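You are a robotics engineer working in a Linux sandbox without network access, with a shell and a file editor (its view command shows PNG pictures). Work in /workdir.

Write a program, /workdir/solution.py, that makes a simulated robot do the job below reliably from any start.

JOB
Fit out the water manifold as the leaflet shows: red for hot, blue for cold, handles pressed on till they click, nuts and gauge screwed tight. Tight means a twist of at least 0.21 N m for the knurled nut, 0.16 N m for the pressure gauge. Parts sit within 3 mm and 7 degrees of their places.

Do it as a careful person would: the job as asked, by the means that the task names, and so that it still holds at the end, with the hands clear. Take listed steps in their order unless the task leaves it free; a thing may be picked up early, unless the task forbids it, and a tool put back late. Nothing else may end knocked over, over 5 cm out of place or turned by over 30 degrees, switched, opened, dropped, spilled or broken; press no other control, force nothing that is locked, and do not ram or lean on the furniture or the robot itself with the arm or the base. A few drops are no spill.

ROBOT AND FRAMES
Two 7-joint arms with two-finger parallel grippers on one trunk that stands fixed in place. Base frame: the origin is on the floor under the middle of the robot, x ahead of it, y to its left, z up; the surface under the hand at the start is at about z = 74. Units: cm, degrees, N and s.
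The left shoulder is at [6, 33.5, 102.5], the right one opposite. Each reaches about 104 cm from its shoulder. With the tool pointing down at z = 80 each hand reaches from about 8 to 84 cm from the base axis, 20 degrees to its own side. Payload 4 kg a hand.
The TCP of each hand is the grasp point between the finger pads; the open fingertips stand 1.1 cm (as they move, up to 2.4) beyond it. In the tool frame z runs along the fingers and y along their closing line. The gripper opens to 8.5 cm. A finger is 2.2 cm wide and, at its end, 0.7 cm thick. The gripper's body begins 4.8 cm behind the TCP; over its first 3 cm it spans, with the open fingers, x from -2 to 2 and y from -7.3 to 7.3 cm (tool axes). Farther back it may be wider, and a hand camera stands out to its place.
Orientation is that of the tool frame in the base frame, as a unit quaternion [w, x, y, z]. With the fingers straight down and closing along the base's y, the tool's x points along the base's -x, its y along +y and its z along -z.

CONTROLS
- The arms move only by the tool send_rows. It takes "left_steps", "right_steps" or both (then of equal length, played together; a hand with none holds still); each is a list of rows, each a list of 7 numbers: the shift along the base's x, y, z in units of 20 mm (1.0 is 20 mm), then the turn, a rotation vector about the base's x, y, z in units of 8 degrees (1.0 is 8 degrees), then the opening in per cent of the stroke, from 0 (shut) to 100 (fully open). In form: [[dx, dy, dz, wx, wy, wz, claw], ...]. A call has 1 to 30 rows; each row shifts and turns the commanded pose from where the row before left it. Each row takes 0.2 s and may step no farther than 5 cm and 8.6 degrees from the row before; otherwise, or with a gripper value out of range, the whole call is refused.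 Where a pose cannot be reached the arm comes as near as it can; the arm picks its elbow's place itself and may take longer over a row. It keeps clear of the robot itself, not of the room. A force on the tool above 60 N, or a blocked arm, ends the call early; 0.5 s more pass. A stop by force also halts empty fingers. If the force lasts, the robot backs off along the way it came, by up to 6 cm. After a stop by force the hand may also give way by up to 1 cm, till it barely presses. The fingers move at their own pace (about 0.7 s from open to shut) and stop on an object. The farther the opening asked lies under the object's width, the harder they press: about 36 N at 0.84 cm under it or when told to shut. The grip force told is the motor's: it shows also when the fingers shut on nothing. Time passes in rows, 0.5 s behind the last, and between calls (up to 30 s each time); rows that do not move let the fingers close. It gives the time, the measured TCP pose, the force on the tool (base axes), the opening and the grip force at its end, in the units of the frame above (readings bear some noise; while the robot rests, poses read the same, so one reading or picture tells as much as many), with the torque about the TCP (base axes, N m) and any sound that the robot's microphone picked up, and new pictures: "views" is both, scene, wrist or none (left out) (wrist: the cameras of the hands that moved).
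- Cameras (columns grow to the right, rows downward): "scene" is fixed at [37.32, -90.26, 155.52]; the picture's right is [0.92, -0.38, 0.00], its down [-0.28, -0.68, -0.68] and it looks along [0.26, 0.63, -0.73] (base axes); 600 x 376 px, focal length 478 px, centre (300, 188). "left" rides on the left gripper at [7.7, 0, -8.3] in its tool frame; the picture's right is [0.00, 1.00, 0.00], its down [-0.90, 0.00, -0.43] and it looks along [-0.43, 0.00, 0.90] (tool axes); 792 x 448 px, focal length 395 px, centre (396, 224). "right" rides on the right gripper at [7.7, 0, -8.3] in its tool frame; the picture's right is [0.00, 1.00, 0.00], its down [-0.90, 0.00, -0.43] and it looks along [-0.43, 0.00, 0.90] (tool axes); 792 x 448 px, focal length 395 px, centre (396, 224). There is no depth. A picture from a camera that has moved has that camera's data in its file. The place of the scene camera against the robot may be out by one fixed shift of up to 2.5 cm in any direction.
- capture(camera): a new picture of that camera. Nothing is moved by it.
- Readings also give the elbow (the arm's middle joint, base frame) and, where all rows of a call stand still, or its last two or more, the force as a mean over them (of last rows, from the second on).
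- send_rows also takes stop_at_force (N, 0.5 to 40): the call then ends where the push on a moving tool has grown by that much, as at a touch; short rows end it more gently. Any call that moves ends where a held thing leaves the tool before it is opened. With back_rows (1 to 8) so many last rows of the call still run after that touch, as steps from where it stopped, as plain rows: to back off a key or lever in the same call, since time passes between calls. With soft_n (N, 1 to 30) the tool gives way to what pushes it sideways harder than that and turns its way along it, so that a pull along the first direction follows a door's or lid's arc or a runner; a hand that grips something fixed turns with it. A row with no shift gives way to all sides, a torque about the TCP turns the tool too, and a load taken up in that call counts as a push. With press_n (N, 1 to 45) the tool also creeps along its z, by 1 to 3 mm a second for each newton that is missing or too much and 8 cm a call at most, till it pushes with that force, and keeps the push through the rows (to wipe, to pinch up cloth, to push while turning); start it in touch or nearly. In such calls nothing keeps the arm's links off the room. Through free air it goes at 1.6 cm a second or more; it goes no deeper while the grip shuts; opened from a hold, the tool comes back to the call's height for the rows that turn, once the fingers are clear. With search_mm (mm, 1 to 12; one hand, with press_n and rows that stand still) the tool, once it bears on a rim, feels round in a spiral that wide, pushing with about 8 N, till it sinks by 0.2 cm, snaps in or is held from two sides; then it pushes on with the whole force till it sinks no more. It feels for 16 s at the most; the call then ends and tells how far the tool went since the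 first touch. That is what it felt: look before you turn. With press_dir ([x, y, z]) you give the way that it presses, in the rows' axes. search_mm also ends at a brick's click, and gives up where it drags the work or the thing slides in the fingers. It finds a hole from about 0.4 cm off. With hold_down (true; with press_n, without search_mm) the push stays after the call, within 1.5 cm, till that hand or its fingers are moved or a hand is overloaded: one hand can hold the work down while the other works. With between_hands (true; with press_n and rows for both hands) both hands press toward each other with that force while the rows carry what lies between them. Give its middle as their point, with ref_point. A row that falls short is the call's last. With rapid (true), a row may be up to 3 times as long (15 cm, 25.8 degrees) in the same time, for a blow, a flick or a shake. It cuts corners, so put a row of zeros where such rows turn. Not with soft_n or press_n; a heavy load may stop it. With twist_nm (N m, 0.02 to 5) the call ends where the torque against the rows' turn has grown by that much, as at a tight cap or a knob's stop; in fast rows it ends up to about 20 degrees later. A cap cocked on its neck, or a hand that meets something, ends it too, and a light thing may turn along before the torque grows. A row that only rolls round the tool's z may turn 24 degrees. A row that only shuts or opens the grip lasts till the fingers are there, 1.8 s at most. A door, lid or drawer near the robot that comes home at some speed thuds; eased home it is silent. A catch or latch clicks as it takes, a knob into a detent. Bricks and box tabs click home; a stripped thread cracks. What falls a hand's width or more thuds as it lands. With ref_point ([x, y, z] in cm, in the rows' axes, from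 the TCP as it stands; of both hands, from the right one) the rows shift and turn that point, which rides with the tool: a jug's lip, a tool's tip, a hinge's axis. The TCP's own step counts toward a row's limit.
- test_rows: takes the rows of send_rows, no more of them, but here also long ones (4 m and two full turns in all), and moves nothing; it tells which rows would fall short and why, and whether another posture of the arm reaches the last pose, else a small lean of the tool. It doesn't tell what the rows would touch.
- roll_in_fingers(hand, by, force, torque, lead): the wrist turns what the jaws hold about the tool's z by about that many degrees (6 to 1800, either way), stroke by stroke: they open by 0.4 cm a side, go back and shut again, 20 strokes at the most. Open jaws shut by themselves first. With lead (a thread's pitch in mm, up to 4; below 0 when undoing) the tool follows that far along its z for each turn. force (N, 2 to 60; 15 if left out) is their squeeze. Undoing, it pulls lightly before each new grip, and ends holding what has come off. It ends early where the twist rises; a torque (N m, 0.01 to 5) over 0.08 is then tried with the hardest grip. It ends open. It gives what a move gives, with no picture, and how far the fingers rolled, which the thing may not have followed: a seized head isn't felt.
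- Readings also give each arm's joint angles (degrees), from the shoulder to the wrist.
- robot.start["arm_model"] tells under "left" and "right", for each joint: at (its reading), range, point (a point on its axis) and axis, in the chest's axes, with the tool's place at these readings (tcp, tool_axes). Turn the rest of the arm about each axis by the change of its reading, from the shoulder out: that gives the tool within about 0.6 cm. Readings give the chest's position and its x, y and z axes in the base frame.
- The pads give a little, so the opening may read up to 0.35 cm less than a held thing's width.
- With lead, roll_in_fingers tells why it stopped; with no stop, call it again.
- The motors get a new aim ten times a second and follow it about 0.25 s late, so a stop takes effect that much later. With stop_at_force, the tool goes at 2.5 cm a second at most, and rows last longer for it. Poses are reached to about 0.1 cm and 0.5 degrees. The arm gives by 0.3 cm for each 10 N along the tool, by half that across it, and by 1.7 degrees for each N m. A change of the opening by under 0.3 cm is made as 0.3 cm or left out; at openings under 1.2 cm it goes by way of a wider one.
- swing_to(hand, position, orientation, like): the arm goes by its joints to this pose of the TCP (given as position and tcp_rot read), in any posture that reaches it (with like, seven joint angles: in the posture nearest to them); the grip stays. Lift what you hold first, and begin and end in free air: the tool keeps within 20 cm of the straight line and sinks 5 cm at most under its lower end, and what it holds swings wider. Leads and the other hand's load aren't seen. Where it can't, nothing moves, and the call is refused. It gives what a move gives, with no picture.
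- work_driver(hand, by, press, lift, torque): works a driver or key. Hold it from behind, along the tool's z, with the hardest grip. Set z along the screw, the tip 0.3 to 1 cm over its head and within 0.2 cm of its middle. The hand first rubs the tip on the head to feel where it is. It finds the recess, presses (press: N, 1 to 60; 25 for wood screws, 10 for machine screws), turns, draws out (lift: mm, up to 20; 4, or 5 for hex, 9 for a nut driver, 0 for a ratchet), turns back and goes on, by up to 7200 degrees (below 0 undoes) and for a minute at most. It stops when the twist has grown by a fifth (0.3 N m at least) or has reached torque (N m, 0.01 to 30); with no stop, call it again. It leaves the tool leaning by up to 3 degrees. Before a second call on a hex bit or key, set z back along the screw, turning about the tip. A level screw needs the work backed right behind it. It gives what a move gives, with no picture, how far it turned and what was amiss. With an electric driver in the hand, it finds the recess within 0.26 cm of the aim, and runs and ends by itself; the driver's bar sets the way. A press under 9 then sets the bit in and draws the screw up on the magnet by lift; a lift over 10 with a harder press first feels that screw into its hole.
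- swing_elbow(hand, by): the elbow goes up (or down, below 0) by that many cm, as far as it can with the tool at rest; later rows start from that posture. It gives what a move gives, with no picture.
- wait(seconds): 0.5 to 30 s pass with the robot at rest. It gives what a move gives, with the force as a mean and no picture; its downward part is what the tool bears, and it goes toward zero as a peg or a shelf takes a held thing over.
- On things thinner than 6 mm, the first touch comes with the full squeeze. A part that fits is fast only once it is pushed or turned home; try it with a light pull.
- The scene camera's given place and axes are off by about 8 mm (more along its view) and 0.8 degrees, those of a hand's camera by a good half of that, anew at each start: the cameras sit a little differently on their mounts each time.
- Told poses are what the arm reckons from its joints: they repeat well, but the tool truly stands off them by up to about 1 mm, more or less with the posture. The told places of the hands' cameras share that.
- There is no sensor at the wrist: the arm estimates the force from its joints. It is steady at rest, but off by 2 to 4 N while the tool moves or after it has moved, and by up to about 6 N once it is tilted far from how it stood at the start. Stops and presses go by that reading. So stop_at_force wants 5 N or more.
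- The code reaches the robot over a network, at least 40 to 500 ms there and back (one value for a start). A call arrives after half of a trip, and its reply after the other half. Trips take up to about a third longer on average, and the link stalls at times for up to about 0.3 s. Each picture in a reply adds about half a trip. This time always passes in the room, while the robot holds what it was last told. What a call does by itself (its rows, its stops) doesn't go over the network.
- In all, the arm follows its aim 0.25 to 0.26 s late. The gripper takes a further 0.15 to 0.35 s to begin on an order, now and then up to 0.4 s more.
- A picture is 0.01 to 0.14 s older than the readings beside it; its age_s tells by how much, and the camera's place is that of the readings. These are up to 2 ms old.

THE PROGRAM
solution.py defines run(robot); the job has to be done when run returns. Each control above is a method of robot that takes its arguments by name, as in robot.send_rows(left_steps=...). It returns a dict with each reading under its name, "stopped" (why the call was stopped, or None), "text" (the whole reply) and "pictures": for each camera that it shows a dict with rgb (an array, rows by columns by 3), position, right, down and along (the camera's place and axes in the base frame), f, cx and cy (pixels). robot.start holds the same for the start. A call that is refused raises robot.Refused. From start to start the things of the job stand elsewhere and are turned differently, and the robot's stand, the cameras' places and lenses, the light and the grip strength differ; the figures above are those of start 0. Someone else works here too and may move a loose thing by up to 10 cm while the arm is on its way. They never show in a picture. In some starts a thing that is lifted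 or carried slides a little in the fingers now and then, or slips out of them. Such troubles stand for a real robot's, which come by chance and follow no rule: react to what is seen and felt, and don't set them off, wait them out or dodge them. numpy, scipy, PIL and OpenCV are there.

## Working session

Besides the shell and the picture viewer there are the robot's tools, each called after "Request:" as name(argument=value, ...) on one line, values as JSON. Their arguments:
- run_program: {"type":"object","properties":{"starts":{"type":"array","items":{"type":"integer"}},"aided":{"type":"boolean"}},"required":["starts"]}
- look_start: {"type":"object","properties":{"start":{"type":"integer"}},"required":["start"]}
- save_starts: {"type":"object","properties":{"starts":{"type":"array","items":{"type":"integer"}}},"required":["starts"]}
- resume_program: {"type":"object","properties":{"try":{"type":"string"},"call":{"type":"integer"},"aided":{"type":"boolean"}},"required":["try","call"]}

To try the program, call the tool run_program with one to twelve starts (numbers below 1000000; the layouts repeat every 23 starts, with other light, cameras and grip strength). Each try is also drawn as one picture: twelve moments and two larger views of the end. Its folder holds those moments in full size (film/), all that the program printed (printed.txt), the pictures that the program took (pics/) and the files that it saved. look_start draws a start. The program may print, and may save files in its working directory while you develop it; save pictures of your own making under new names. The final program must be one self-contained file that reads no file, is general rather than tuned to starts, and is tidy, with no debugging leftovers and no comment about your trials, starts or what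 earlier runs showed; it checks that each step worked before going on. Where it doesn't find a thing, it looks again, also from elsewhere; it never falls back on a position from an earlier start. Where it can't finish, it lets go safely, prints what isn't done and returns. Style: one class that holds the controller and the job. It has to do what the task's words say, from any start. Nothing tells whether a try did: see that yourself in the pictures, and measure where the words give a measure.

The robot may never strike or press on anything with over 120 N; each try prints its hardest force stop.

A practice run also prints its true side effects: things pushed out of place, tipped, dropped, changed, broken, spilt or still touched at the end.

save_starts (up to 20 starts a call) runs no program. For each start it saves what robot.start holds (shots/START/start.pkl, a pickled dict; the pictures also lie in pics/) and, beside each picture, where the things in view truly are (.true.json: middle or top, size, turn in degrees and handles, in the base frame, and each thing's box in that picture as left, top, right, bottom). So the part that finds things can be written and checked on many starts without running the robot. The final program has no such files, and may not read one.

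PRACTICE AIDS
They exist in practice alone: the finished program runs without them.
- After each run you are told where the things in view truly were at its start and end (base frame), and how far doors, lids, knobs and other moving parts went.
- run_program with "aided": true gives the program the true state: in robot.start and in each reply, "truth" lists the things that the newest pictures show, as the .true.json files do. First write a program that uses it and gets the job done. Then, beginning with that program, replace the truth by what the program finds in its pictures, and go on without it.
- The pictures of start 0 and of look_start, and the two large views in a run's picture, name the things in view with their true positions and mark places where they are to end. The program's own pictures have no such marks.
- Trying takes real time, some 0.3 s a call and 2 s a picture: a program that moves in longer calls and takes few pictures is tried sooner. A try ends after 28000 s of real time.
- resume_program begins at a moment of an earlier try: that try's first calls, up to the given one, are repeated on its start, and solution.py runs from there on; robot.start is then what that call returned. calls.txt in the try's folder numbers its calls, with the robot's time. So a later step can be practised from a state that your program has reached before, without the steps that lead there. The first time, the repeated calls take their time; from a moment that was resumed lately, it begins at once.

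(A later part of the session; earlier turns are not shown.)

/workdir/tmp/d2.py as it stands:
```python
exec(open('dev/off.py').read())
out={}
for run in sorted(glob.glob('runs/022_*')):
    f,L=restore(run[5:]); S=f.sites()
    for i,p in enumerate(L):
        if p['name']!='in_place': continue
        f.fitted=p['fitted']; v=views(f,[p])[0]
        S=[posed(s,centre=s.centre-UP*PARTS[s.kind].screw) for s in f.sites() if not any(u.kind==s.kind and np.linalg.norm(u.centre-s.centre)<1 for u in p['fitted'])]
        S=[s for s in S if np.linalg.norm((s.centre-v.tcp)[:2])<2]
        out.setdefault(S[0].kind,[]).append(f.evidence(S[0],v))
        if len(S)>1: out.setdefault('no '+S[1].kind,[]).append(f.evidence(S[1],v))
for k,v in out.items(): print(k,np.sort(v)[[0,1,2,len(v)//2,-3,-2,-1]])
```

```bash
cd /workdir && sed -n 860,1290p dev/main.py
```

```text
                    if corners(part)[:, 2].min() > TABLE - 0.3:
                        found.append(scored(part, 0.1))
        return max(found, key=lambda part: part.score, default=Record(kind=None, colour=blob.colour, centre=centre, score=0.0))

    def detect(self, views):
        """What the pictures show on the table besides the known loose parts, likeliest first."""
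        found, tried = [], []
        blobs = [blob for view in views for colour in COLOURS for blob in self.blobs(view, colour)]
        for blob in sorted(blobs, key=lambda blob: (blob.colour == "plain", blob.rank)):
            middle = blob.pixels.mean(0)
            spot = self.ray(blob.view, middle[None], TABLE + 1.5)[0]
            settled = self.loose + [part for part in found if part.score > CERTAIN]
            hulls = [cv2.convexHull(self.project(blob.view, corners(part)).astype(np.float32))
                     for part in settled if blob.colour in (part.colour, "plain") or part.kind == "gauge"]
            if (all(cv2.pointPolygonTest(hull, tuple(middle), True) < -2 for hull in hulls)
                    and sum(colour == blob.colour and np.linalg.norm(spot - other) < 2.5 for colour, other in tried) < 3):
                tried.append((blob.colour, spot))
                found.append(self.explain(blob, views))
        kept = []
        for part in sorted(found, key=lambda part: -part.score):
            if all(np.linalg.norm(part.centre - other.centre) > (2.6 if other.kind == "gauge" else 1.5)
                   for other in self.loose + kept):
                kept.append(part)
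        return kept

    # ---------------------------------------------------------------- the scene

    def survey(self):
        """Pictures of the whole work area, straight down from above."""
        views = []
        for reach, bearing in ((38, -20), (58, -18), (76, -16), (76, 3), (76, 24), (58, 32), (56, 6), (36, 30)):
            eye = SHOULDER + turn("z", bearing) @ [reach, 0, 7.5]
            yaw = 180.0 + bearing
            views.append(self.look([(eye - tool_axes(yaw, -25) @ CAMERA_PLACE, yaw, -25.0)]))
        return views

    def spot_manifold(self, views):
        """The manifold's rough pose: a wood and brass oblong with table all round it."""
        counts = self.plan_view(views, BOARD_TOP)
        total = np.maximum(counts[1:].sum(0), 1)
        warm, green = (counts[WARM] + counts[RED] + counts[BLUE]) / total, counts[GREEN] / total
        offsets = np.stack(np.meshgrid(*[np.arange(-22, 22.1, CELL)] * 2, indexing="ij"), 2)
        best = (-np.inf,)
        for yaw in np.arange(-30, 30.1, 1.0):
            local = np.abs(offsets @ turn("z", yaw)[:2, :2])
            outside = np.maximum(local[..., 0] - 8.5, local[..., 1] - 15)
            rim, surround = (outside < 0) & (outside > -1.5), (outside > 0) & (outside < 1.5)
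            inside = (rim / rim.sum() + (outside < 0) / (outside < 0).sum()) / 2
            score = cv2.filter2D(warm - green, -1, inside) + cv2.filter2D(green - warm, -1, surround / surround.sum())
            cell = np.unravel_index(score.argmax(), score.shape)
            best = max(best, (score[cell], yaw, MAP_X[cell], MAP_Y[cell]))
        score, yaw, x, y = best
        axes = turn("z", yaw)
        return Record(kind="board", centre=np.array([x, y, TABLE]) - axes @ [5.0, 0, 0], axes=axes, score=score)

    def view_manifold(self):
        """Pictures of the manifold from four sides, which also show how the camera sits on the hand."""
        above = self.manifold.centre + self.manifold.axes @ [2.0, 0.0, 19.0]
        return [self.look([(above, yaw, 0.0)]) for yaw in (280.0, 200.0, 120.0, 50.0)]

    def measure_manifold(self, views):
        """Finds the manifold's exact pose and the camera's seat together; returns whether they fit the pictures."""
        greens = [cv2.GaussianBlur((self.colours(view) == GREEN).astype(np.float32), (0, 0), 1.5) for view in views]
        cutouts = [posed(view, tone=green[..., None] * np.float32([0.5, 0, -0.5])) for view, green in zip(views, greens)]
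        for self.manifold.kind, pictures, reaches in (("slab", cutouts, (3, 3, 3, 2.5, 2.5, 2, 2, 1.5, 1.5, 1, 1, 0.7)),
                                                      ("slab", views, (0.6, 0.5, 0.4, 0.3)),
                                                      ("board", views, (0.4, 0.3, 0.2, 0.2)),
                                                      ("manifold", views, (0.2, 0.15, 0.12, 0.1, 0.1, 0.1, 0.1))):
            self.fit(self.manifold, pictures, (1, 1, 1e-3, 1e-3, 1e-3, 2), reaches, calibrate=True)
        return np.median([self.edge_support(self.manifold, view) for view in views[-4:]]) > 0.55

    def read_labels(self, views):
        """1 if the manifold's red label is on its +y side, -1 if the blue one is."""
        votes = 0
        for side, view in product((1, -1), views):
            label = placed(self.manifold, surface_points([(-3.1, -2.1, 6.3 * side, 8.7 * side, BOARD_TOP, BOARD_TOP)], 0.2))
            colours = self.sample(self.colours(view), self.project(view, label))
            votes += side * (np.mean(colours == RED) - np.mean(colours == BLUE))
        return np.sign(votes) or 1

    def map_scene(self, views):
        """Maps the table top and the heights of the manifold and of the leaflets on it."""
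        counts = self.plan_view(views, 0.0)
        green, sure = opened(counts[GREEN] > 0, 0.5), opened(counts[GREEN] > 0.4 * counts[1:].sum(0), 1.0)
        _, labels, stats, _ = cv2.connectedComponentsWithStats(sure.astype(np.uint8))
        top = labels == 1 + stats[1:, cv2.CC_STAT_AREA].argmax()
        table = footprint(np.c_[MAP_X[top], MAP_Y[top]])
        self.board = footprint(placed(self.manifold, manifold_solids()[0]))
        self.covered = table & ~green & ~widened(self.board, 1.5)
        broad = cv2.morphologyEx(self.covered.astype(np.uint8), cv2.MORPH_OPEN, np.ones((33, 33), np.uint8)) > 0
        ramp = np.zeros(MAP_X.shape, np.float32)
        for row in range(1, len(ramp)):
            ramp[row] = np.where(broad[row] | (ramp[row - 1] > 8) & ~green[row], ramp[row - 1] + 2.05 * CELL, 0)
        self.solid_heights = TABLE + np.minimum(ramp, 27.5)
        for solid in manifold_solids():
            self.raise_map(self.solid_heights, placed(self.manifold, solid))
        self.table = table & (ramp < 3)
        self.covered &= ~widened(ramp > 0, 1.0)

    @staticmethod
    def raise_map(heights, solid):
        cells = footprint(solid)
        heights[cells] = np.maximum(heights[cells], solid[:, 2].max())

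    def map_clutter(self, views):
        """Maps the pipe rack and, as clutter, all else that is seen to cover the table."""
        pipes = np.array([part.centre[:2] for part in self.loose if part.kind == "pipe" and lean(part) < 10])
        if len(pipes) > 1:
            along, across = np.linalg.svd(pipes - pipes.mean(0))[2]
            offsets = np.stack([MAP_X, MAP_Y], 2) - pipes.mean(0)
            rack = self.covered & (np.abs(offsets @ along) < 20) & (np.abs(offsets @ across) < 2.2)
            self.rack = opened(rack & ~self.under([part for part in self.loose if part.kind != "pipe"], 0.25), 0.75)
        cells = self.covered & ~widened(self.rack, 1.0)
        points, heights = np.stack([MAP_X, MAP_Y, np.full(MAP_X.shape, TABLE)], 2)[cells], widened(self.heights(), 0.25)
        cells[cells] = np.any([self.in_sight(points, self.camera(view)[0], heights)
                               & (self.sample(view.open, self.project(view, points)) > 0) for view in views], 0)
        self.clutter = opened(cells & ~self.under(self.loose, 1.5), 0.5)

    @staticmethod
    def under(parts, margin):
        """The map's cells under and round some parts."""
        return widened(np.any([footprint(corners(part)) for part in parts] + [np.zeros(MAP_X.shape, bool)], 0), margin)

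    def heights(self, parts=None):
        """The height map with some parts on it, or all."""
        heights = np.maximum(self.solid_heights, TABLE + RACK_TOP * self.rack + CLUTTER_TOP * self.clutter)
        for part in self.loose + self.fitted if parts is None else parts:
            for solid in SHAPES[part.kind].solids:
                self.raise_map(heights, placed(part, solid))
        return heights.astype(np.float32)

    def study_scene(self):
        """Finds the manifold and the parts, and maps what is in the way."""
        self.park_left_arm()
        for _ in range(3):
            self.take_easy_posture()
            views = self.survey()
            self.learn_table_colour(views)
            self.manifold = self.spot_manifold(views)
            views += self.view_manifold()
            if self.measure_manifold(views):
                break
        else:
            raise RuntimeError("the manifold was not found")
        self.hot_side = self.read_labels(views)
        self.open_sites = self.sites()
        self.map_scene(views)
        doubts = self.take_stock(views)
        self.map_clutter(views)
        self.clear_up(doubts)
        if not self.missing():
            self.strangers = widened(self.clutter, 0.5)

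    def refit(self, part, views):
        """A copy of a loose part, corrected and scored by new pictures."""
        spread = (0.4, 0.4, 1e-3, 1e-3, 1e-3, 8) if part.level else (0.15, 0.15, 0.1, 3, 3, 3)
        return self.judge(self.fit(posed(part), views, spread, (0.5, 0.3, 0.2, 0.12, 0.08, 0.08)), views)

    def missing(self):
        """How many parts of each kind and colour are wanted and not found."""
        return (Counter((site.kind, site.colour) for site in self.open_sites)
                - Counter((part.kind, part.colour) for part in self.loose))

    def take_stock(self, views, least=SURE):
        """Brings the list of loose parts up to date with new pictures; returns the finds that stay in doubt."""
        kept, shaky = [], []
        for part in self.loose:
            seen = self.views_of(part.centre, views)
            checked = self.refit(part, seen) if seen else part
            if not seen or checked.score > SURE:
                kept.append(checked)
            elif checked.score > 0.4 or len(seen) < 2:
                shaky.append(posed(part, score=SURE + 0.001))
        self.loose, doubts = kept, []
        for part in sorted(self.detect(views) + shaky, key=lambda part: -part.score):
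            apart = all(np.linalg.norm(part.centre - other.centre) > 1.5 for other in self.loose)
            if apart and not self.strangers[cell_of(part.centre)]:
                wanted = part.score > least and self.missing()[part.kind, part.colour]
                (self.loose if wanted else doubts).append(part)
        bare = opened(self.plan_view(views, 0.0)[GREEN] > 0, 0.5)
        self.clutter = opened(self.clutter & ~bare & ~self.under(self.loose, 1.5), 0.5)
        return doubts

    def view_channels(self, channels=CHANNELS):
        """Pictures straight down into the channels between the manifold's branches."""
        views = []
        for index, y in enumerate(channels):
            for x in (-2.0, 8.0)[::-1 if index % 2 else 1]:
                eye = placed(self.manifold, np.array([x, y, 28.0]))
                self.travel((eye - tool_axes(180.0, -25.0) @ CAMERA_PLACE, 180.0, -25.0), 8.5, views="wrist")
                views.append(self.view())
        return views

    def look_around(self, point, least=SURE):
        """Looks at a place from three sides, also into the channels if it is on the board, and takes stock."""
        views, bearing = [], azimuth(point - SHOULDER)
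        for side in (-60, 0, 60):
            yaw = 180 + bearing + side
            eye = np.r_[point[:2], TABLE + 30] + turn("z", bearing + 1.5 * side) @ [-3 if side == 0 else 8, 0, 0]
            for _ in range(12):
                place = eye - tool_axes(yaw, -20) @ CAMERA_PLACE
                if posture(place, yaw, -20)[1] < 1.5:
                    break
                eye = eye + 0.12 * (np.array([55, -30, eye[2]]) - eye)
            self.travel((place, yaw, -20.0), 8.5, views="wrist")
            views.append(self.view())
        if self.board[cell_of(point)]:
            across = (point - self.manifold.centre) @ self.manifold.axes[:, 1]
            views += self.view_channels([y for y in CHANNELS if abs(y - across) < 8])
        return self.take_stock(views, least)

    def clear_up(self, doubts, least=SURE):
        """Looks closer at doubtful finds while a part of their colour is missing."""
        for _ in range(6):
            missing = self.missing()
            colours = {colour for _, colour in missing} | ({"brass"} if missing["gauge", "plain"] else set())
            doubts = [part for part in doubts if part.colour in colours]
            if not doubts:
                break
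            point = min(doubts, key=lambda part: np.linalg.norm(part.centre - self.manifold.centre) / 100 - part.score).centre
            self.look_around(point, least)
            doubts = [part for part in doubts if np.linalg.norm(part.centre - point) > 7]

    def look_everywhere(self, least=SURE):
        self.travel((HOME, 180.0, 0.0), 8.5)
        self.clear_up(self.take_stock(self.survey() + self.view_manifold() + self.view_channels(), least), least)

    # ---------------------------------------------------------------- planning

    def room(self, parts):
        """Height maps with these parts on them and everything widened, by the widening."""
        heights = self.heights(parts)
        return {radius: widened(heights, radius) for radius in (0.0, 0.25, 0.5, 0.75)}

    def all_but(self, *parts):
        return [other for other in self.loose + self.fitted if all(other is not part for part in parts)]

    def mates(self, site):
        """The fitted parts that the part for a site goes on."""
        return [other for other in self.fitted if np.linalg.norm((other.centre - site.centre)[:2]) < 1.5]

    def outlook(self, part):
        """The room as it will be, at worst, when a part's turn comes."""
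        order = list(PARTS)
        return self.room(self.fitted + [site for site in self.open_sites if order.index(site.kind) <= order.index(part.kind)])

    @staticmethod
    def clear(room, squeeze, pose, widths):
        """Whether the hand is free at a pose, with its fingers anywhere between some openings."""
        axes = tool_axes(*pose[1:])
        for points, radius, margin in zip(hand_points(*np.round(widths, 1)), (squeeze.pads, squeeze.body), (0.08, 0.4)):
            points = pose[0] + points @ axes.T
            if (points[:, 2] - room[radius][cell_of(points)]).min() < margin:
                return False
        return True

    @staticmethod
    def grip_on(part, yaw, pitch, aside=0.0):
        """Where the tool has to be to take a part with this yaw and pitch, and how wide the part is there.

        aside: how far off the part's axis the pads take it, along the way that the tool is headed.
        """
        axes, kind = tool_axes(yaw, pitch), PARTS[part.kind]
        crosswise = abs(part.axes[:, 2] @ axes[:, 1]) < 0.2
        by_body, shallow = crosswise or aside and part.kind == "handle", pitch == 0 and lean(part) < 10
        body_alone = by_body and (part.kind != "handle" or shallow or aside)
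        spans = ((placed(part, SHAPES[part.kind].solids[0]) if body_alone else corners(part)) - part.centre) @ axes[:, 1]
        point = part.centre + (kind.grip * part.axes[:, 2] if by_body else axes[:, 1] * (spans.max() + spans.min()) / 2)
        point = point + aside * turn("z", yaw)[:, 0]
        sin, cos = abs(np.sin(np.radians(pitch))), np.cos(np.radians(pitch))
        depth = kind.depth if shallow else max(kind.depth, 0.9)
        share = min(1.0, (point[2] - corners(part)[:, 2].min() - 0.15) / (depth * cos + 1.1 * sin))
        width = np.ptp(spans)
        inside = np.array([np.sign(pitch) * 1.1 * (1 - share), 0, tip_length(width) - share * depth])
        return point - axes @ inside, width, crosswise and not aside

    def distrust(self, part, yaw, pitch):
        """The cost of a way to take a part that has already failed."""
        return 3 * sum(np.linalg.norm(centre - part.centre) < 1 and abs(yaw - pose[1]) < 25 and abs(pitch - pose[2]) < 20
                       for centre, pose in self.misses) ** 2

    def holds(self, part, room, anyhow=False):
        """The ways in which the hand can take a part where it is, easiest first; with anyhow, also askew."""
        round_part = part.kind != "handle" and not 6 < lean(part) < 174
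        square = 0.0 if round_part else azimuth(part.axes[:, 0 if part.kind == "handle" else 2])
        grips = [*product(square + np.arange(0, 360, 15 if round_part or anyhow else 90), PITCHES, [0])]
        if anyhow and part.kind == "handle":
            grips += product((square, square + 180), PITCHES[:1], (-2.35, 2.35))
        elif anyhow and round_part:
            grips += product(np.arange(0, 360, 10), PITCHES, (-0.6, 0.6))
        ways = [part]
        if part.kind in ("pipe", "ferrule"):
            ways = [way for way in (part, posed(part, axes=part.axes @ turn("x", 180))) if lean(way) < 174]
        found, yaw_now = [], self.yaw
        for way, (yaw, pitch, aside) in product(ways, grips):
            place, width, crosswise = self.grip_on(way, yaw, pitch, aside)
            yaw, strain = posture(place, yaw, pitch)
            if width > 7.4 or strain + posture(place + 5 * UP, yaw, pitch, 73.2)[1] == np.inf:
                continue
            for squeeze in SQUEEZES:
                if self.clear(room, squeeze, (place, yaw, pitch), (width, width + squeeze.play)):
                    ahead = turn("z", yaw)[:, 0] @ way.axes[:, 2]
                    skew = 0 if round_part else round(abs((yaw - square + 45) % 90 - 45))
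                    found.append(Record(
                        part=way, pose=(place, yaw, pitch), skew=skew, width=width, opening=width + squeeze.play,
                        lean=np.degrees(np.arctan2(ahead, way.axes[2, 2])) if crosswise and not skew else None,
                        cost=strain + squeeze.cost + abs(aside) + 3 * (skew > 0) + skew / 10 + abs(pitch) / 16
                        + abs(yaw - yaw_now) / 300 + self.distrust(part, yaw, pitch)))
                    break
        return sorted(found, key=lambda hold: hold.cost)

    def pinches(self, part, room):
        """Makeshift holds on a part in a nook, by whatever bit of it the pads can reach; easiest first."""
        points = np.vstack([np.linspace(solid[:, None], solid, 9).reshape(-1, 3) for solid in
                            (solid[::len(solid) // 24 + 1] for solid in SHAPES[part.kind].solids)]) @ part.axes.T
        found = []
        for yaw, pitch in product(azimuth(self.manifold.axes[:, 0]) + np.arange(0, 360, 15), (0, -8, 8, -16, 16, -28)):
            axes = tool_axes(yaw, pitch)
            x, y, z = (points @ axes).T
            for aside, depth in product(np.arange(-2, 2.1, 0.25), (0.5, 0.8, 1.2, 1.6)):
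                swept = (np.abs(x - aside) < 1.3) & (z < z.min() + depth + 0.2)
                taken = (np.abs(x - aside) < 1.0) & (z < z.min() + depth - 0.1)
                if taken.sum() < 10 or np.ptp(x[taken]) < 0.4:
                    continue
                low, high = y[taken].min(), y[taken].max()
                width, middle = high - low, (high + low) / 2
                faces = [np.c_[x, z][taken & (np.abs(y - side) < 0.1)].mean(0) for side in (low, high)]
                slant = np.linalg.norm(faces[0] - faces[1]) / max(width, 0.1)
                wedge = np.ptp(y[(np.abs(x - aside) < 1.5) & (z < z.min() + depth + 0.4)]) - width
                span = 2 * np.abs(y[swept] - middle).max()
                place = part.centre + axes @ [aside, middle, z.min() + depth - tip_length(width)]
                counted, strain = posture(place, yaw, pitch)
                if not 0.8 < width < span + 0.1 < 8 or slant > 0.5 or wedge > 0.8 or strain == np.inf:
                    continue
                pose = (place, counted, pitch)
                squeezes = list(takewhile(lambda squeeze: self.clear(room, squeeze, pose, (width, min(span + squeeze.play, 8.5))),
                                          (BARELY, *SQUEEZES[::-1])))
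                if squeezes:
                    found.append(Record(
                        part=part, pose=pose, skew=True, width=width, opening=span + squeezes[-1].play, lean=None,
                        cost=strain + squeezes[-1].cost / 2 + abs(aside) + 8 * slant + 8 * wedge - 2 * depth + abs(pitch) / 16
                        + self.distrust(part, counted, pitch)))
        return sorted(found, key=lambda hold: hold.cost)

    @staticmethod
    def carried(hold, yaw, pitch, centre):
        """The tool pose that brings a held part's middle to a point, and the part as it is there."""
        swing = tool_axes(yaw, pitch) @ tool_axes(*hold.pose[1:]).T
        return ((centre + swing @ (hold.pose[0] - hold.part.centre), yaw, pitch),
                posed(hold.part, centre=centre, axes=swing @ hold.part.axes))

    def way_onto(self, site, hold, room):
        """The best tool pose for fitting a part straight from a hold, with its cost, or None."""
        if hold.lean is None:
            return None
        pitch = hold.pose[2] + hold.lean
        if abs(pitch) > PARTS[site.kind].slant + 1 or site.kind == "handle" and hold.width > 2:
            return None
        options = []
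        for yaw in azimuth(self.manifold.axes[:, 0]) + np.arange(0, 360, 180 if site.kind == "handle" else 15):
            (place, _, _), _ = self.carried(hold, yaw, pitch, site.centre)
            yaw, strain = posture(place, yaw, pitch)
            strain += posture(place + UP * (PARTS[site.kind].entry + 2.5), yaw, pitch, 73.0)[1]
            for squeeze in SQUEEZES[:2]:
                if strain < np.inf and self.clear(room, squeeze, (place, yaw, pitch), (hold.width, hold.width + 0.9)):
                    options.append((strain / 2 + squeeze.cost + abs(yaw - 180) / 120, yaw, place))
                    break
        cost, yaw, place = min(options, key=lambda option: option[0], default=(None,) * 3)
        return None if cost is None else (cost, (place, yaw, pitch))

    def free_spots(self, room, start, end):
        """Bare places on the table within easy reach, handiest between two points first."""
        bare = (self.table & (room[0.25] < TABLE + 0.1)).astype(np.uint8)
        radius = cv2.distanceTransform(bare, cv2.DIST_L2, 5) * CELL
        spots = np.stack([MAP_X, MAP_Y, np.full(MAP_X.shape, TABLE)], 2)
        reach = np.linalg.norm((spots - SHOULDER)[..., :2], axis=2)
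        cost = (np.linalg.norm(spots - start, axis=2) + np.linalg.norm(spots - end, axis=2)) / 6 - np.minimum(radius, 8)
        cost[(radius < 3.5) | (reach < 30) | (reach > 70)] = np.inf
        chosen = []
        while len(chosen) < 60 and cost.min() < np.inf:
            chosen.append(spots[np.unravel_index(cost.argmin(), cost.shape)])
            cost[np.linalg.norm(spots - chosen[-1], axis=2) < 4] = np.inf
        return chosen

    def ways_down(self, hold, swing, spots, room):
        """Tool poses that set a part down on bare places after pitching it by an angle, easiest first: cost, pose, part."""
        pitch, options = hold.pose[2] + swing, []
        for yaw in range(0, 360, 20) if -60 < pitch < 51 else ():
            (offset, _, _), part = self.carried(hold, yaw, pitch, resting(self.carried(hold, yaw, pitch, 0 * UP)[1], 0).centre)
            for rank, spot in enumerate(spots):
                counted, strain = posture(spot + offset, yaw, pitch)
                if strain < 3.5:
                    options.append((strain + rank / 25 + abs(counted - hold.pose[1]) / 200, (spot + offset, counted, pitch),
                                    posed(part, centre=spot + part.centre)))
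        return (option for option in sorted(options, key=lambda option: option[0])
                if self.clear(room, SQUEEZES[0], option[1], (hold.width, hold.width + 1.2)))

    @staticmethod
    def swings(hold):
        """The pitches that turn a part in this hold upright, or so far that it topples, or from upside down to its side."""
        if hold.lean is None:
            return []
        if lean(hold.part) < 115:
            return [hold.lean / 2 if hold.part.kind == "ferrule" else hold.lean]
        sides = (90, -90) if hold.part.kind != "handle" else (103, -103, 135, -135) if hold.width > 2 else ()
        return [wrap(hold.lean + side) for side in sides if abs(side) < lean(hold.part) - 10]

    def plan(self, part, stage, site=None, away=None):
        """A move for a part, or None.

        "fit" it on a site, "stand" it up, "lay" it where it can be stood up, "free" it from a nook, or
        "shift" it to where it stays easy to take, and away from another part.
        """
        room = self.room(self.all_but(part))
        later = self.outlook(part) if stage == "shift" else self.room(self.all_but(part, *self.mates(site)))
        spots = [] if stage == "fit" else self.free_spots(room, part.centre, (site or part).centre)
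        spots = [spot for spot in spots if away is None or np.linalg.norm(spot - away.centre) > 13]

        def serves(then):
            if stage in ("shift", "free"):
                return any(hold.cost < 1.5 for hold in self.holds(then, later))
            if topples(then):
                return True
            holds = [hold for hold in self.holds(then, room) if hold.cost < 5]
            if lean(then) < 10:
                return any(self.way_onto(site, hold, later) for hold in holds[:12])
            return any(any(self.ways_down(hold, swing, spots, room)) for hold in holds for swing in self.swings(hold))

        def way(hold):
            if stage == "fit":
                return self.way_onto(site, hold, later)
```

```bash
cd /workdir && sed -n 1290,1689p dev/main.py; cat dev/d2.py
```

```text
                return self.way_onto(site, hold, later)
            swings = [0] if stage != "stand" else [] if part.kind == "pipe" else self.swings(hold)
            ways = (found for swing in swings for found in self.ways_down(hold, swing, spots, room))
            ways = islice(ways, 300) if stage == "lay" else islice(ways, 0, 90, 5)
            return next(((cost, pose) for _, (cost, pose, then) in zip(patience, ways) if serves(then)), None)

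        anyhow, patience = stage in ("lay", "shift"), iter(range(600))
        holds = self.pinches(part, room) if stage == "free" else self.holds(part, room, anyhow)
        tries = ((hold, way(hold)) for hold in holds[:None if stage in ("fit", "stand") else 12])
        options = list(islice((option for option in tries if option[1]), 4 if stage == "fit" else 2))
        if not options:
            return None
        hold, (cost, pose) = min(options, key=lambda option: option[0].cost + option[1][0])
        return Record(stage=stage, part=part, hold=hold, pose=pose, cost=hold.cost + cost)

    def plan_clearing(self, part):
        """A move that takes a neighbour out of a part's way, or None."""
        def best_cost(*gone):
            holds = self.holds(part, self.room(self.all_but(part, *gone)), anyhow=True)
            return holds[0].cost if holds else np.inf

        near = [other for other in self.loose if other is not part and np.linalg.norm(other.centre - part.centre) < 12
                and (other.kind != "pipe" or lean(other) > 10)]
        near.sort(key=lambda other: np.linalg.norm(other.centre - part.centre))
        now = best_cost()
        for group in [[other] for other in near] + [near]:
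            if best_cost(*group) < now - 0.5:
                for other in group:
                    if plan := self.plan(other, "shift", away=part):
                        return plan
        return None

    def plan_drag(self, part):
        """A move that slides a part toward the board's front edge, or None.

        The shut fingers, or one of the open ones, go down behind the part or else press on it.
        """
        room, crowded, frame = self.room(self.all_but(part)), self.room(self.all_but()), self.manifold.axes
        points = (corners(part) - self.manifold.centre) @ frame
        (_, _, floor), (rear, _, top) = points.min(0), points.max(0)
        x, y, _ = points[points[:, 2] > top - 0.3].mean(0)
        stances = [(x + shift, top + 0.15, 0.0, 3 + 3 * abs(shift)) for shift in np.arange(-1.2, 0.9, 0.2)]
        stances += [(rear + gap, max(floor + 0.3, top - 1.2), gap - 0.5, gap / 2) for gap in (0.75, 1.1, 1.5, 1.9)]
        options = []
        for (start, height, idle, cost), aside, angle, skew, width in product(
                stances, np.arange(-1.2, 1.3, 0.15), range(0, 360, 90), (0, -15, 15), (0.0, 8.0)):
            yaw = azimuth(frame[:, 0]) + angle + skew
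            finger = np.array([0, width and width / 2 + 0.35, tip_length(width)])
            place = placed(self.manifold, np.array([start, y + aside, height])) - tool_axes(yaw, 0) @ finger
            yaw, strain = posture(place, yaw, 0)
            if strain < np.inf and self.clear(crowded, BARELY, (place, yaw, 0), (width,)):
                length = max(takewhile(lambda way: self.clear(room, BARELY, (place - way * frame[:, 0], yaw, 0), (width,)),
                                       np.arange(0, x + idle + 6.5, 0.5)), default=0)
                if length - idle > 0.9:
                    cost += strain + 3 * abs(aside) + abs(skew) / 10 + width / 8 + 3 * (angle % 180 == 0)
                    cost += self.distrust(part, yaw, 0) + idle - length
                    options.append(Record(stage="drag", part=part, pose=(place, yaw, 0.0), opening=width, cost=cost,
                                          pressed=height > top, shift=-length * frame[:, 0]))
        return min(options, key=lambda option: option.cost, default=None)

    def plan_rescue(self):
        """A move that saves a part from being hemmed in by those that are fitted before it, or None."""
        for part in self.loose:
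            later = self.outlook(part)
            if part.kind == "pipe" or any(hold.cost < 5 for hold in self.holds(part, later)):
                continue
            now, then = (self.holds(part, room, anyhow=True) for room in (self.room(self.fitted), later))
            if now and (not then or then[0].cost > now[0].cost + 2):
                if plan := self.plan(part, "shift") or self.plan_clearing(part):
                    return plan
        return None

    def next_plan(self, site):
        """The easiest move toward fitting any part that belongs on a site, or None."""
        parts = [part for part in self.loose if (part.kind, part.colour) == (site.kind, site.colour)]
        parts = [part for part in parts if np.linalg.norm(part.centre - site.centre) < 2] or parts
        best = None
        for stage, detour in (("fit", 0), ("stand", 12), ("lay", 24)):
            for part in parts:
                plan = self.plan(part, stage, site) if best is None or best.cost > detour else None
                if plan and (best is None or plan.cost + detour < best.cost):
                    best = posed(plan, cost=plan.cost + detour)
        nested = [part for part in parts if widened(self.board, 2.0)[cell_of(part.centre)]]
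        makeshifts = chain((self.plan(part, "free", site) for part in nested), map(self.plan_clearing, parts),
                           map(self.plan_drag, nested))
        return best or next(filter(None, makeshifts), None)

    # ---------------------------------------------------------------- handling

    def in_hand(self):
        """The held part in the base frame."""
        return posed(self.held, centre=self.tcp + self.axes @ self.held.centre, axes=self.axes @ self.held.axes)

    def pose_for(self, centre, yaw, pitch):
        """The tool pose that brings the held part's middle to a point."""
        return centre - tool_axes(yaw, pitch) @ self.held.centre, yaw, pitch

    def pick(self, plan):
        """Takes a part, after a last look at it. Returns whether it is in the hand."""
        hold = plan.hold
        _, yaw, pitch = hold.pose
        retry = any(np.linalg.norm(centre - plan.part.centre) < 0.6 for centre, _ in self.misses)
        self.travel(hold.pose, hold.opening, views="wrist")
        self.misses.append((plan.part.centre, hold.pose))
        part = self.refit(hold.part, [self.view()])
        unsure = part.score < LIKELY - 0.05 or np.linalg.norm(part.centre - hold.part.centre) > 0.6
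        if unsure and not retry:
            return False
        if unsure or pitch > 20:
            part = hold.part
        if part.kind == "handle" or 6 < lean(part) < 174:
            yaw += azimuth((part.axes @ hold.part.axes.T)[:, 0])
        (aim, _, _), _ = self.carried(hold, yaw, pitch, part.centre)
        self.move([(np.r_[aim[:2], self.tcp[2]], yaw, pitch)])
        if self.lower((aim + 0.3 * UP, yaw, pitch), 10, stride=0.5):
            return False
        self.settle_at((aim, yaw, pitch))
        place, axes = self.tcp, self.axes
        self.set_opening(0)
        least, most = (0.7, hold.opening) if hold.skew else (hold.width - 0.45, hold.width + 0.35)
        if self.reading["stopped"] or not least < self.width < most:
            self.set_opening(hold.opening)
            return False
        centre = (part.centre - place) @ axes
        centre[1] -= (aim - place) @ axes[:, 1]
        self.held = posed(part, centre=centre, axes=axes.T @ part.axes, width=self.width)
        self.loose = [other for other in self.loose if other is not plan.part]
        self.misses.pop()
        return True

    def drag(self, plan):
        """Slides a part along with a fingertip."""
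        start, yaw, pitch = plan.pose
        self.travel(plan.pose, plan.opening)
        self.misses.append((plan.part.centre, plan.pose))
        if not self.lower((start + 0.4 * UP, yaw, pitch), 8, stride=0.5):
            self.lower((start - 0.6 * plan.pressed * UP, yaw, pitch), 5, stride=0.12)
            push = {"press_n": 6, "press_dir": [0, 0, -1]} if plan.pressed else {}
            self.play(self.rows_along([(self.tcp + plan.shift, yaw, pitch)], 0.4), stop_at_force=15, **push)
        self.rise_to(self.tcp[2] + 2)

    def release(self, play):
        part = self.in_hand()
        self.held = None
        self.set_opening(part.width + play)
        return part

    def set_down(self, pose, tries=3):
        """Sets the held part down on the table, elsewhere if something has come to lie there."""
        self.travel(pose)
        place, yaw, pitch = pose
        axes = tool_axes(yaw, pitch)
        place = place + UP * (TABLE - corners(posed(self.held, centre=place + axes @ self.held.centre,
                                                    axes=axes @ self.held.axes))[:, 2].min())
        if not self.lower((place + 0.5 * UP, yaw, pitch), 8, stride=0.5):
            self.lower((place - 0.15 * UP, yaw, pitch), 6, stride=0.12)
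        if self.tcp[2] > place[2] + 0.6 and tries > 1:
            self.clutter = self.clutter | self.under([self.in_hand()], 1.5)
            self.rise_to(self.tcp[2] + CLUTTER_TOP)
            self.put_back(tries - 1)
        else:
            self.loose.append(posed(resting(self.release(1.2), TABLE), level=True))

    def put_back(self, tries=3):
        """Sets the held part down on a bare place nearby, to take it afresh."""
        room = self.room(self.all_but())
        hold = Record(part=self.in_hand(), pose=(self.tcp + 0.2 * UP, self.yaw, self.pitch), width=self.width)
        way = next(self.ways_down(hold, 0.0, self.free_spots(room, self.tcp, self.tcp), room), None)
        if way is None:
            raise RuntimeError("there is no place to set it down")
        self.set_down(way[1], tries)

    def put_on(self, site, pose):
        """Brings the held part onto its place and pushes it home; returns whether it went there."""
        kind = PARTS[site.kind]
        seat, yaw, pitch = self.pose_for(site.centre, *pose[1:])
        self.travel(pose)
        self.heard = ""
        for _ in range(2):
            self.settle_at((seat + UP * (kind.entry + 0.7), yaw, pitch))
            self.lower((seat - 0.1 * UP, yaw, pitch), 7, stride=0.25)
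            if site.kind == "handle":
                for force in (35, 45, 45):
                    if "snap" not in self.heard:
                        self.press(force, **({"search_mm": 4} if self.tcp[2] > seat[2] + 0.45 else {}))
                if "snap" in self.heard or self.tcp[2] < seat[2] + kind.leeway:
                    return True
            else:
                if self.tcp[2] > seat[2] + 0.25:
                    self.press(10, search_mm=5)
                if self.tcp[2] > seat[2] + 0.3:
                    self.lower((np.r_[self.tcp[:2], seat[2] - 0.1], yaw, pitch), 9)
                if self.tcp[2] < seat[2] + kind.leeway:
                    return True
            self.rise_to(seat[2] + kind.entry + 0.7)
        return False

    def stroke(self, site, play, longest):
        """The least pitch, and the yaws from first to last, of a good stroke that screws a part in."""
        room, middle = self.room(self.all_but(*self.mates(site))), 180 + azimuth(site.centre - SHOULDER)
        best = (0.0, [])
        for pitch in (0, -3, -6, -10, -15, -20):
            run, runs = [], [[]]
            for yaw in middle + np.arange(105, -106, -15):
                place, width, _ = self.grip_on(site, yaw, pitch)
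                free = posture(place, yaw, pitch)[1] < np.inf and self.clear(room, BARELY, (place, yaw, pitch), (width + play,))
                run = (run + [yaw])[-longest:] if free else []
                runs.append(run)
            run = max(runs, key=lambda run: (len(run), -abs(np.mean(run or 0) - middle - 30)))
            if len(run) > len(best[1]) + 2 * (len(best[1]) > 3):
                best = (pitch, run)
        return best if len(best[1]) > 2 else (0.0, [middle + 45, middle + 30, middle + 15])

    def screw(self, site):
        """Screws a nut or the gauge in, stroke by stroke, and tightens it; returns whether it is tight."""
        kind = PARTS[site.kind]
        width, turned = self.grip_on(site, 0.0, 0.0)[1], 0.0
        (pitch, yaws), (last_pitch, last_yaws) = self.stroke(site, 0.5, 15), self.stroke(site, width / 2, 3)

        def at(yaw, pitch, ahead=0.0):
            depth = min(kind.screw, THREAD_PITCH * (turned + ahead) / 360)
            return self.grip_on(posed(site, centre=site.centre - UP * depth), yaw, pitch)[0], yaw, pitch

        def regrip(yaw, pitch):
            self.set_opening(width + 0.6)
            shares = np.linspace(0, 1, int(abs(yaw - self.yaw) / 30) + 2)
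            self.move([at(self.yaw + share * (yaw - self.yaw), self.pitch + share * (pitch - self.pitch))
                       for share in shares], stride=1.0)
            self.settle_at(at(yaw, pitch), 0.08)
            self.set_opening(width - 0.3)
            if abs(self.width - width) > 0.35:
                raise RuntimeError(f"the {site.kind} is not between the fingers")

        def tighten(torque):
            regrip(last_yaws[0], last_pitch)
            self.reading = self.robot.roll_in_fingers(hand="right", by=30, force=40, torque=torque)
            return "torque" in str(self.reading["stopped"])

        if np.linalg.norm(self.tcp - site.centre) > 4:
            self.travel(at(yaws[0], pitch), width + 1.0)
            self.lower(at(yaws[0], pitch), 8, stride=0.5)
        full, stops, tight = 360 * kind.screw / THREAD_PITCH, 0, False
        while not tight and turned < 2 * full and stops < 8:
            regrip(yaws[0], pitch)
            stopped = self.play(self.rows_along([at(yaw, pitch, yaws[0] - yaw) for yaw in yaws[1:]], sweep=8.5), twist_nm=0.35)
            turned += yaws[0] - self.yaw
            stops += bool(stopped)
            if (stopped or turned > full) and (turned > 0.7 * full or stops > 4):
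                tight = any(tighten(torque) for torque in kind.twists)
        self.set_opening(width + 0.6)
        return tight

    # ---------------------------------------------------------------- the job

    def sites(self):
        """What goes where, in the leaflet's order."""
        def site(kind, colour, x, y):
            return Record(kind=kind, colour=colour, axes=self.manifold.axes,
                          centre=placed(self.manifold, np.array([x, y, PARTS[kind].seat])))

        sides = [("red" if y * self.hot_side > 0 else "blue", y) for y in BRANCHES]
        return ([site("handle", colour, STEM_X, y) for colour, y in sides] + [site("gauge", "plain", PORT_X, 0)]
                + [site("pipe", colour, 0, y) for colour, y in sides]
                + [site("ferrule", "brass", 0, y) for y in BRANCHES] + [site("nut", "plain", 0, y) for y in BRANCHES])

    def evidence(self, part, view):
        """How clearly a picture shows a part on its place: a nut by its steel top, a ferrule by hiding its pipe."""
        if part.kind == "nut":
            points, colours = placed(part, circle(1.3, 1.2)), COLOURS["plain"]
        elif part.kind == "ferrule":
            facing = turn("z", azimuth(self.camera(view)[0] - part.centre))
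            points = part.centre + surface_points([(0.8, 0.8, -0.3, 0.3, -0.3, 0.3)], 0.1) @ facing.T
            colours = COLOURS["plain"] + COLOURS["brass"]
        else:
            return self.overlap(part, view)
        return np.isin(self.sample(self.colours(view), self.project(view, points)), colours).mean()

    def in_place(self, site):
        """Checks by a picture from close above that a part is on a site."""
        above = site.centre + 8.5 * UP
        if np.linalg.norm((self.tcp - above)[:2]) > 4:
            self.travel((above, 180.0, 0.0), 6.0)
        self.rise_to(above[2] - 2)
        return self.evidence(site, self.look([(above, self.yaw, 0.0)])) > 0.4

    def finish(self, site):
        """Screws a part that has been put on tight, if it has a thread; returns whether it is then seen in place."""
        screw = PARTS[site.kind].screw
        part = posed(site, centre=site.centre - UP * screw, tight=not screw)
        for _ in range(3):
            self.fitted.append(part)
            try:
                part.tight = part.tight or self.screw(site)
            except self.troubles as trouble:
                self.recover(trouble)
            self.fitted.pop()
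            if not self.in_place(part):
                return False
            if part.tight:
                break
        self.fitted.append(part)
        return True

    def carry_out(self, plan, site=None):
        """Makes a planned move, and finds the part again if that goes wrong; returns whether the part is now fitted."""
        lost_at = None
        try:
            if plan.stage == "drag":
                self.drag(plan)
                lost_at = plan.part.centre + plan.shift
            elif not self.pick(plan):
                lost_at = plan.part.centre
            elif plan.stage != "fit":
                self.set_down(plan.pose)
                if plan.hold.skew or lean(plan.part) > (10 if plan.part.kind in ("ferrule", "nut") else 115):
                    lost_at = self.loose.pop().centre
            elif not self.put_on(site, plan.pose):
                self.put_back()
                lost_at = self.loose.pop().centre
            else:
                self.release(0.7)
        except self.troubles as trouble:
            lost_at = self.tcp
            self.recover(trouble)
            if plan.stage == "fit" and site.kind in ("ferrule", "nut") and self.in_place(site):
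                lost_at = None
        if plan.stage == "fit" and lost_at is None:
            if self.finish(site):
                return True
            lost_at = site.centre
        if lost_at is not None:
            self.look_around(lost_at)
        return False

    def recover(self, trouble=None):
        """Gets the hand free and empty after a move that did not get through."""
        if self.held is None or self.width < 0.5:
            self.held = None
            self.set_opening(min(self.width + 0.6, 8.5))
        with suppress(*self.troubles):
            self.rise_to(self.tcp[2] + 6)
            if str(trouble) == "out of reach":
                self.take_easy_posture()
        for let_go in (self.put_back, self.put_back, self.let_down):
            with suppress(*self.troubles):
                if self.held:
                    let_go()

    def let_down(self):
        """Lowers the held part straight down till it touches, and leaves it there."""
        self.lower((np.r_[self.tcp[:2], TABLE], self.yaw, self.pitch), 6)
        self.release(1.2)
        self.rise_to(self.tcp[2] + 6)

    def install(self, site):
        """Fits the part that belongs on a site; returns whether it is fitted."""
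        searches = [SURE, LIKELY]
        for _ in range(12):
            try:
                plan = self.next_plan(site)
                if plan is None:
                    if not searches:
                        break
                    self.look_everywhere(searches.pop(0))
                elif self.carry_out(plan, site):
                    return True
            except self.troubles as trouble:
                self.recover(trouble)
        return False

    def do_job(self):
        self.study_scene()
        for _ in range(6):
            plan = self.plan_rescue()
            if plan is None:
                break
            with suppress(*self.troubles):
                self.carry_out(plan)
        for _ in range(2):
            for site in list(self.open_sites):
                underneath = {"ferrule": 1, "nut": 2}.get(site.kind, 0)
                if len(self.mates(site)) == underneath and self.install(site):
                    self.open_sites = [other for other in self.open_sites if other is not site]

    def run(self):
        try:
            self.do_job()
            self.travel((HOME, 180.0, 0.0), 8.5)
        except self.troubles as trouble:
            print(f"Stopped: {trouble}")
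            self.recover()
        for site in self.open_sites:
            print(f"Not done: the {site.colour} {site.kind} at {site.centre.round(1)}")
        for part in self.fitted:
            if not part.tight:
                print(f"Not tight: the {part.kind} at {part.centre.round(1)}")


def run(robot):
    ManifoldFitter(robot).run()


import pickle, traceback, time
LIMIT=1200
class Tap:
    def __init__(s, robot): s.r=robot; s.start=robot.start; s.calls=[]; s.tag=''; s.Refused=robot.Refused
    def __getattr__(s, name):
        def call(**kw):
            if len(s.calls)>LIMIT or time.process_time()>1200: raise KeyError('call budget')
            out=getattr(s.r,name)(**kw)
            s.calls.append(dict(name=name,tag=s.tag,kw={k:(len(v) if k.endswith('steps') else v) for k,v in kw.items()},**{k:v for k,v in out.items() if k not in('pictures','text') and not k.startswith(('left','chest'))}))
            return out
        return call
class Dbg(ManifoldFitter):
    def say(s,*a):
        s.notes.append(f"[{len(s.robot.calls)} t{s.reading.get('time',0):.0f} v{len(s.log)}] "+' '.join(str(x) for x in a))
    def make_view(s,picture,tcp,width):
        last=s.robot.calls[-1]
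        p=dict(picture); p['jpg']=cv2.imencode('.jpg',p.pop('rgb'),[cv2.IMWRITE_JPEG_QUALITY,97,cv2.IMWRITE_JPEG_SAMPLING_FACTOR,cv2.IMWRITE_JPEG_SAMPLING_FACTOR_444])[1]
        s.log.append(dict(p,tcp=tcp,w=width,name=s.robot.tag,truth=last.get('truth'),J=s.reading['right_joint angles'],held=s.held and posed(s.held),call=len(s.robot.calls),
                          loose=[posed(q) for q in s.loose],fitted=[posed(q) for q in s.fitted]))
        return super().make_view(picture,tcp,width)
    def do_job(s):
        super().do_job(); s.robot.tag='end'; s.travel((s.manifold.centre + 22 * UP, 180.0, 0.0), 8.5); s.view_manifold()
def brief(x):
    if isinstance(x,Record):
        if getattr(x,"stage",0)=="drag": return f"<drag {brief(x.part)} {x.pose[0].round(1)} {x.pose[1]:.0f} by {x.shift.round(1)}>"
        if hasattr(x,"stage"): return f"<{x.stage} {brief(x.part)} hold{np.round(x.hold.pose[1:])} sk{x.hold.skew} -> {x.pose[0].round(1)}{np.round(x.pose[1:])}>"
        if hasattr(x,'kind') and not x.kind: return 'none'
        if hasattr(x,'kind'): return f"{x.kind}{x.centre.round(2)} l{lean(x):.0f}"+(f" s{x.score:.2f}" if hasattr(x,'score') else '')
        return '..'
    if isinstance(x,np.ndarray): return str(x.round(2))
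    if isinstance(x,(tuple,list)): return '('+','.join(brief(y) for y in x[:4])+')'
    if isinstance(x,(float,np.floating)): return f"{x:.2f}"
    return str(x)
def traced(name):
    def method(s,*a,**k):
        tag,s.robot.tag=s.robot.tag,name
        try: out=getattr(ManifoldFitter,name)(s,*a,**k)
        except Exception as e: s.say(name,brief(a),'RAISED',repr(e)[:200]); raise
        finally: s.robot.tag=tag
        s.say(name,brief(a) if name not in QUIET else '','=>',brief(out),'| tcp',s.tcp.round(2),'w',s.width)
        return out
    setattr(Dbg,name,method)
QUIET=('hot_side','pick','set_down','put_on','screw','check_hold','refresh','clear_up')
for n in TRACE if 'TRACE' in globals() else ('study_scene','next_plan','pick','set_down','put_on','press','check_hold','screw','look_around','look_everywhere','install','plan_rescue','put_back','recover','clear_up','in_place','let_down','finish','drag'):
    if hasattr(ManifoldFitter,n): traced(n)
def run(robot):
    np.set_printoptions(suppress=True,linewidth=200)
    f=Dbg(Tap(robot)); f.log=[]; f.notes=[]
    try: f.run()
    except Exception: f.notes.append(traceback.format_exc()); print(traceback.format_exc()[-400:])
    finally:
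        open('notes.txt','w').write('\n'.join(f.notes))
        pickle.dump(f.log,open('log.pkl','wb')); pickle.dump(f.robot.calls,open('calls.pkl','wb'))
        pickle.dump({k:v for k,v in vars(f).items() if k not in('robot','log','notes','reading','troubles')},open('state.pkl','wb'))
```

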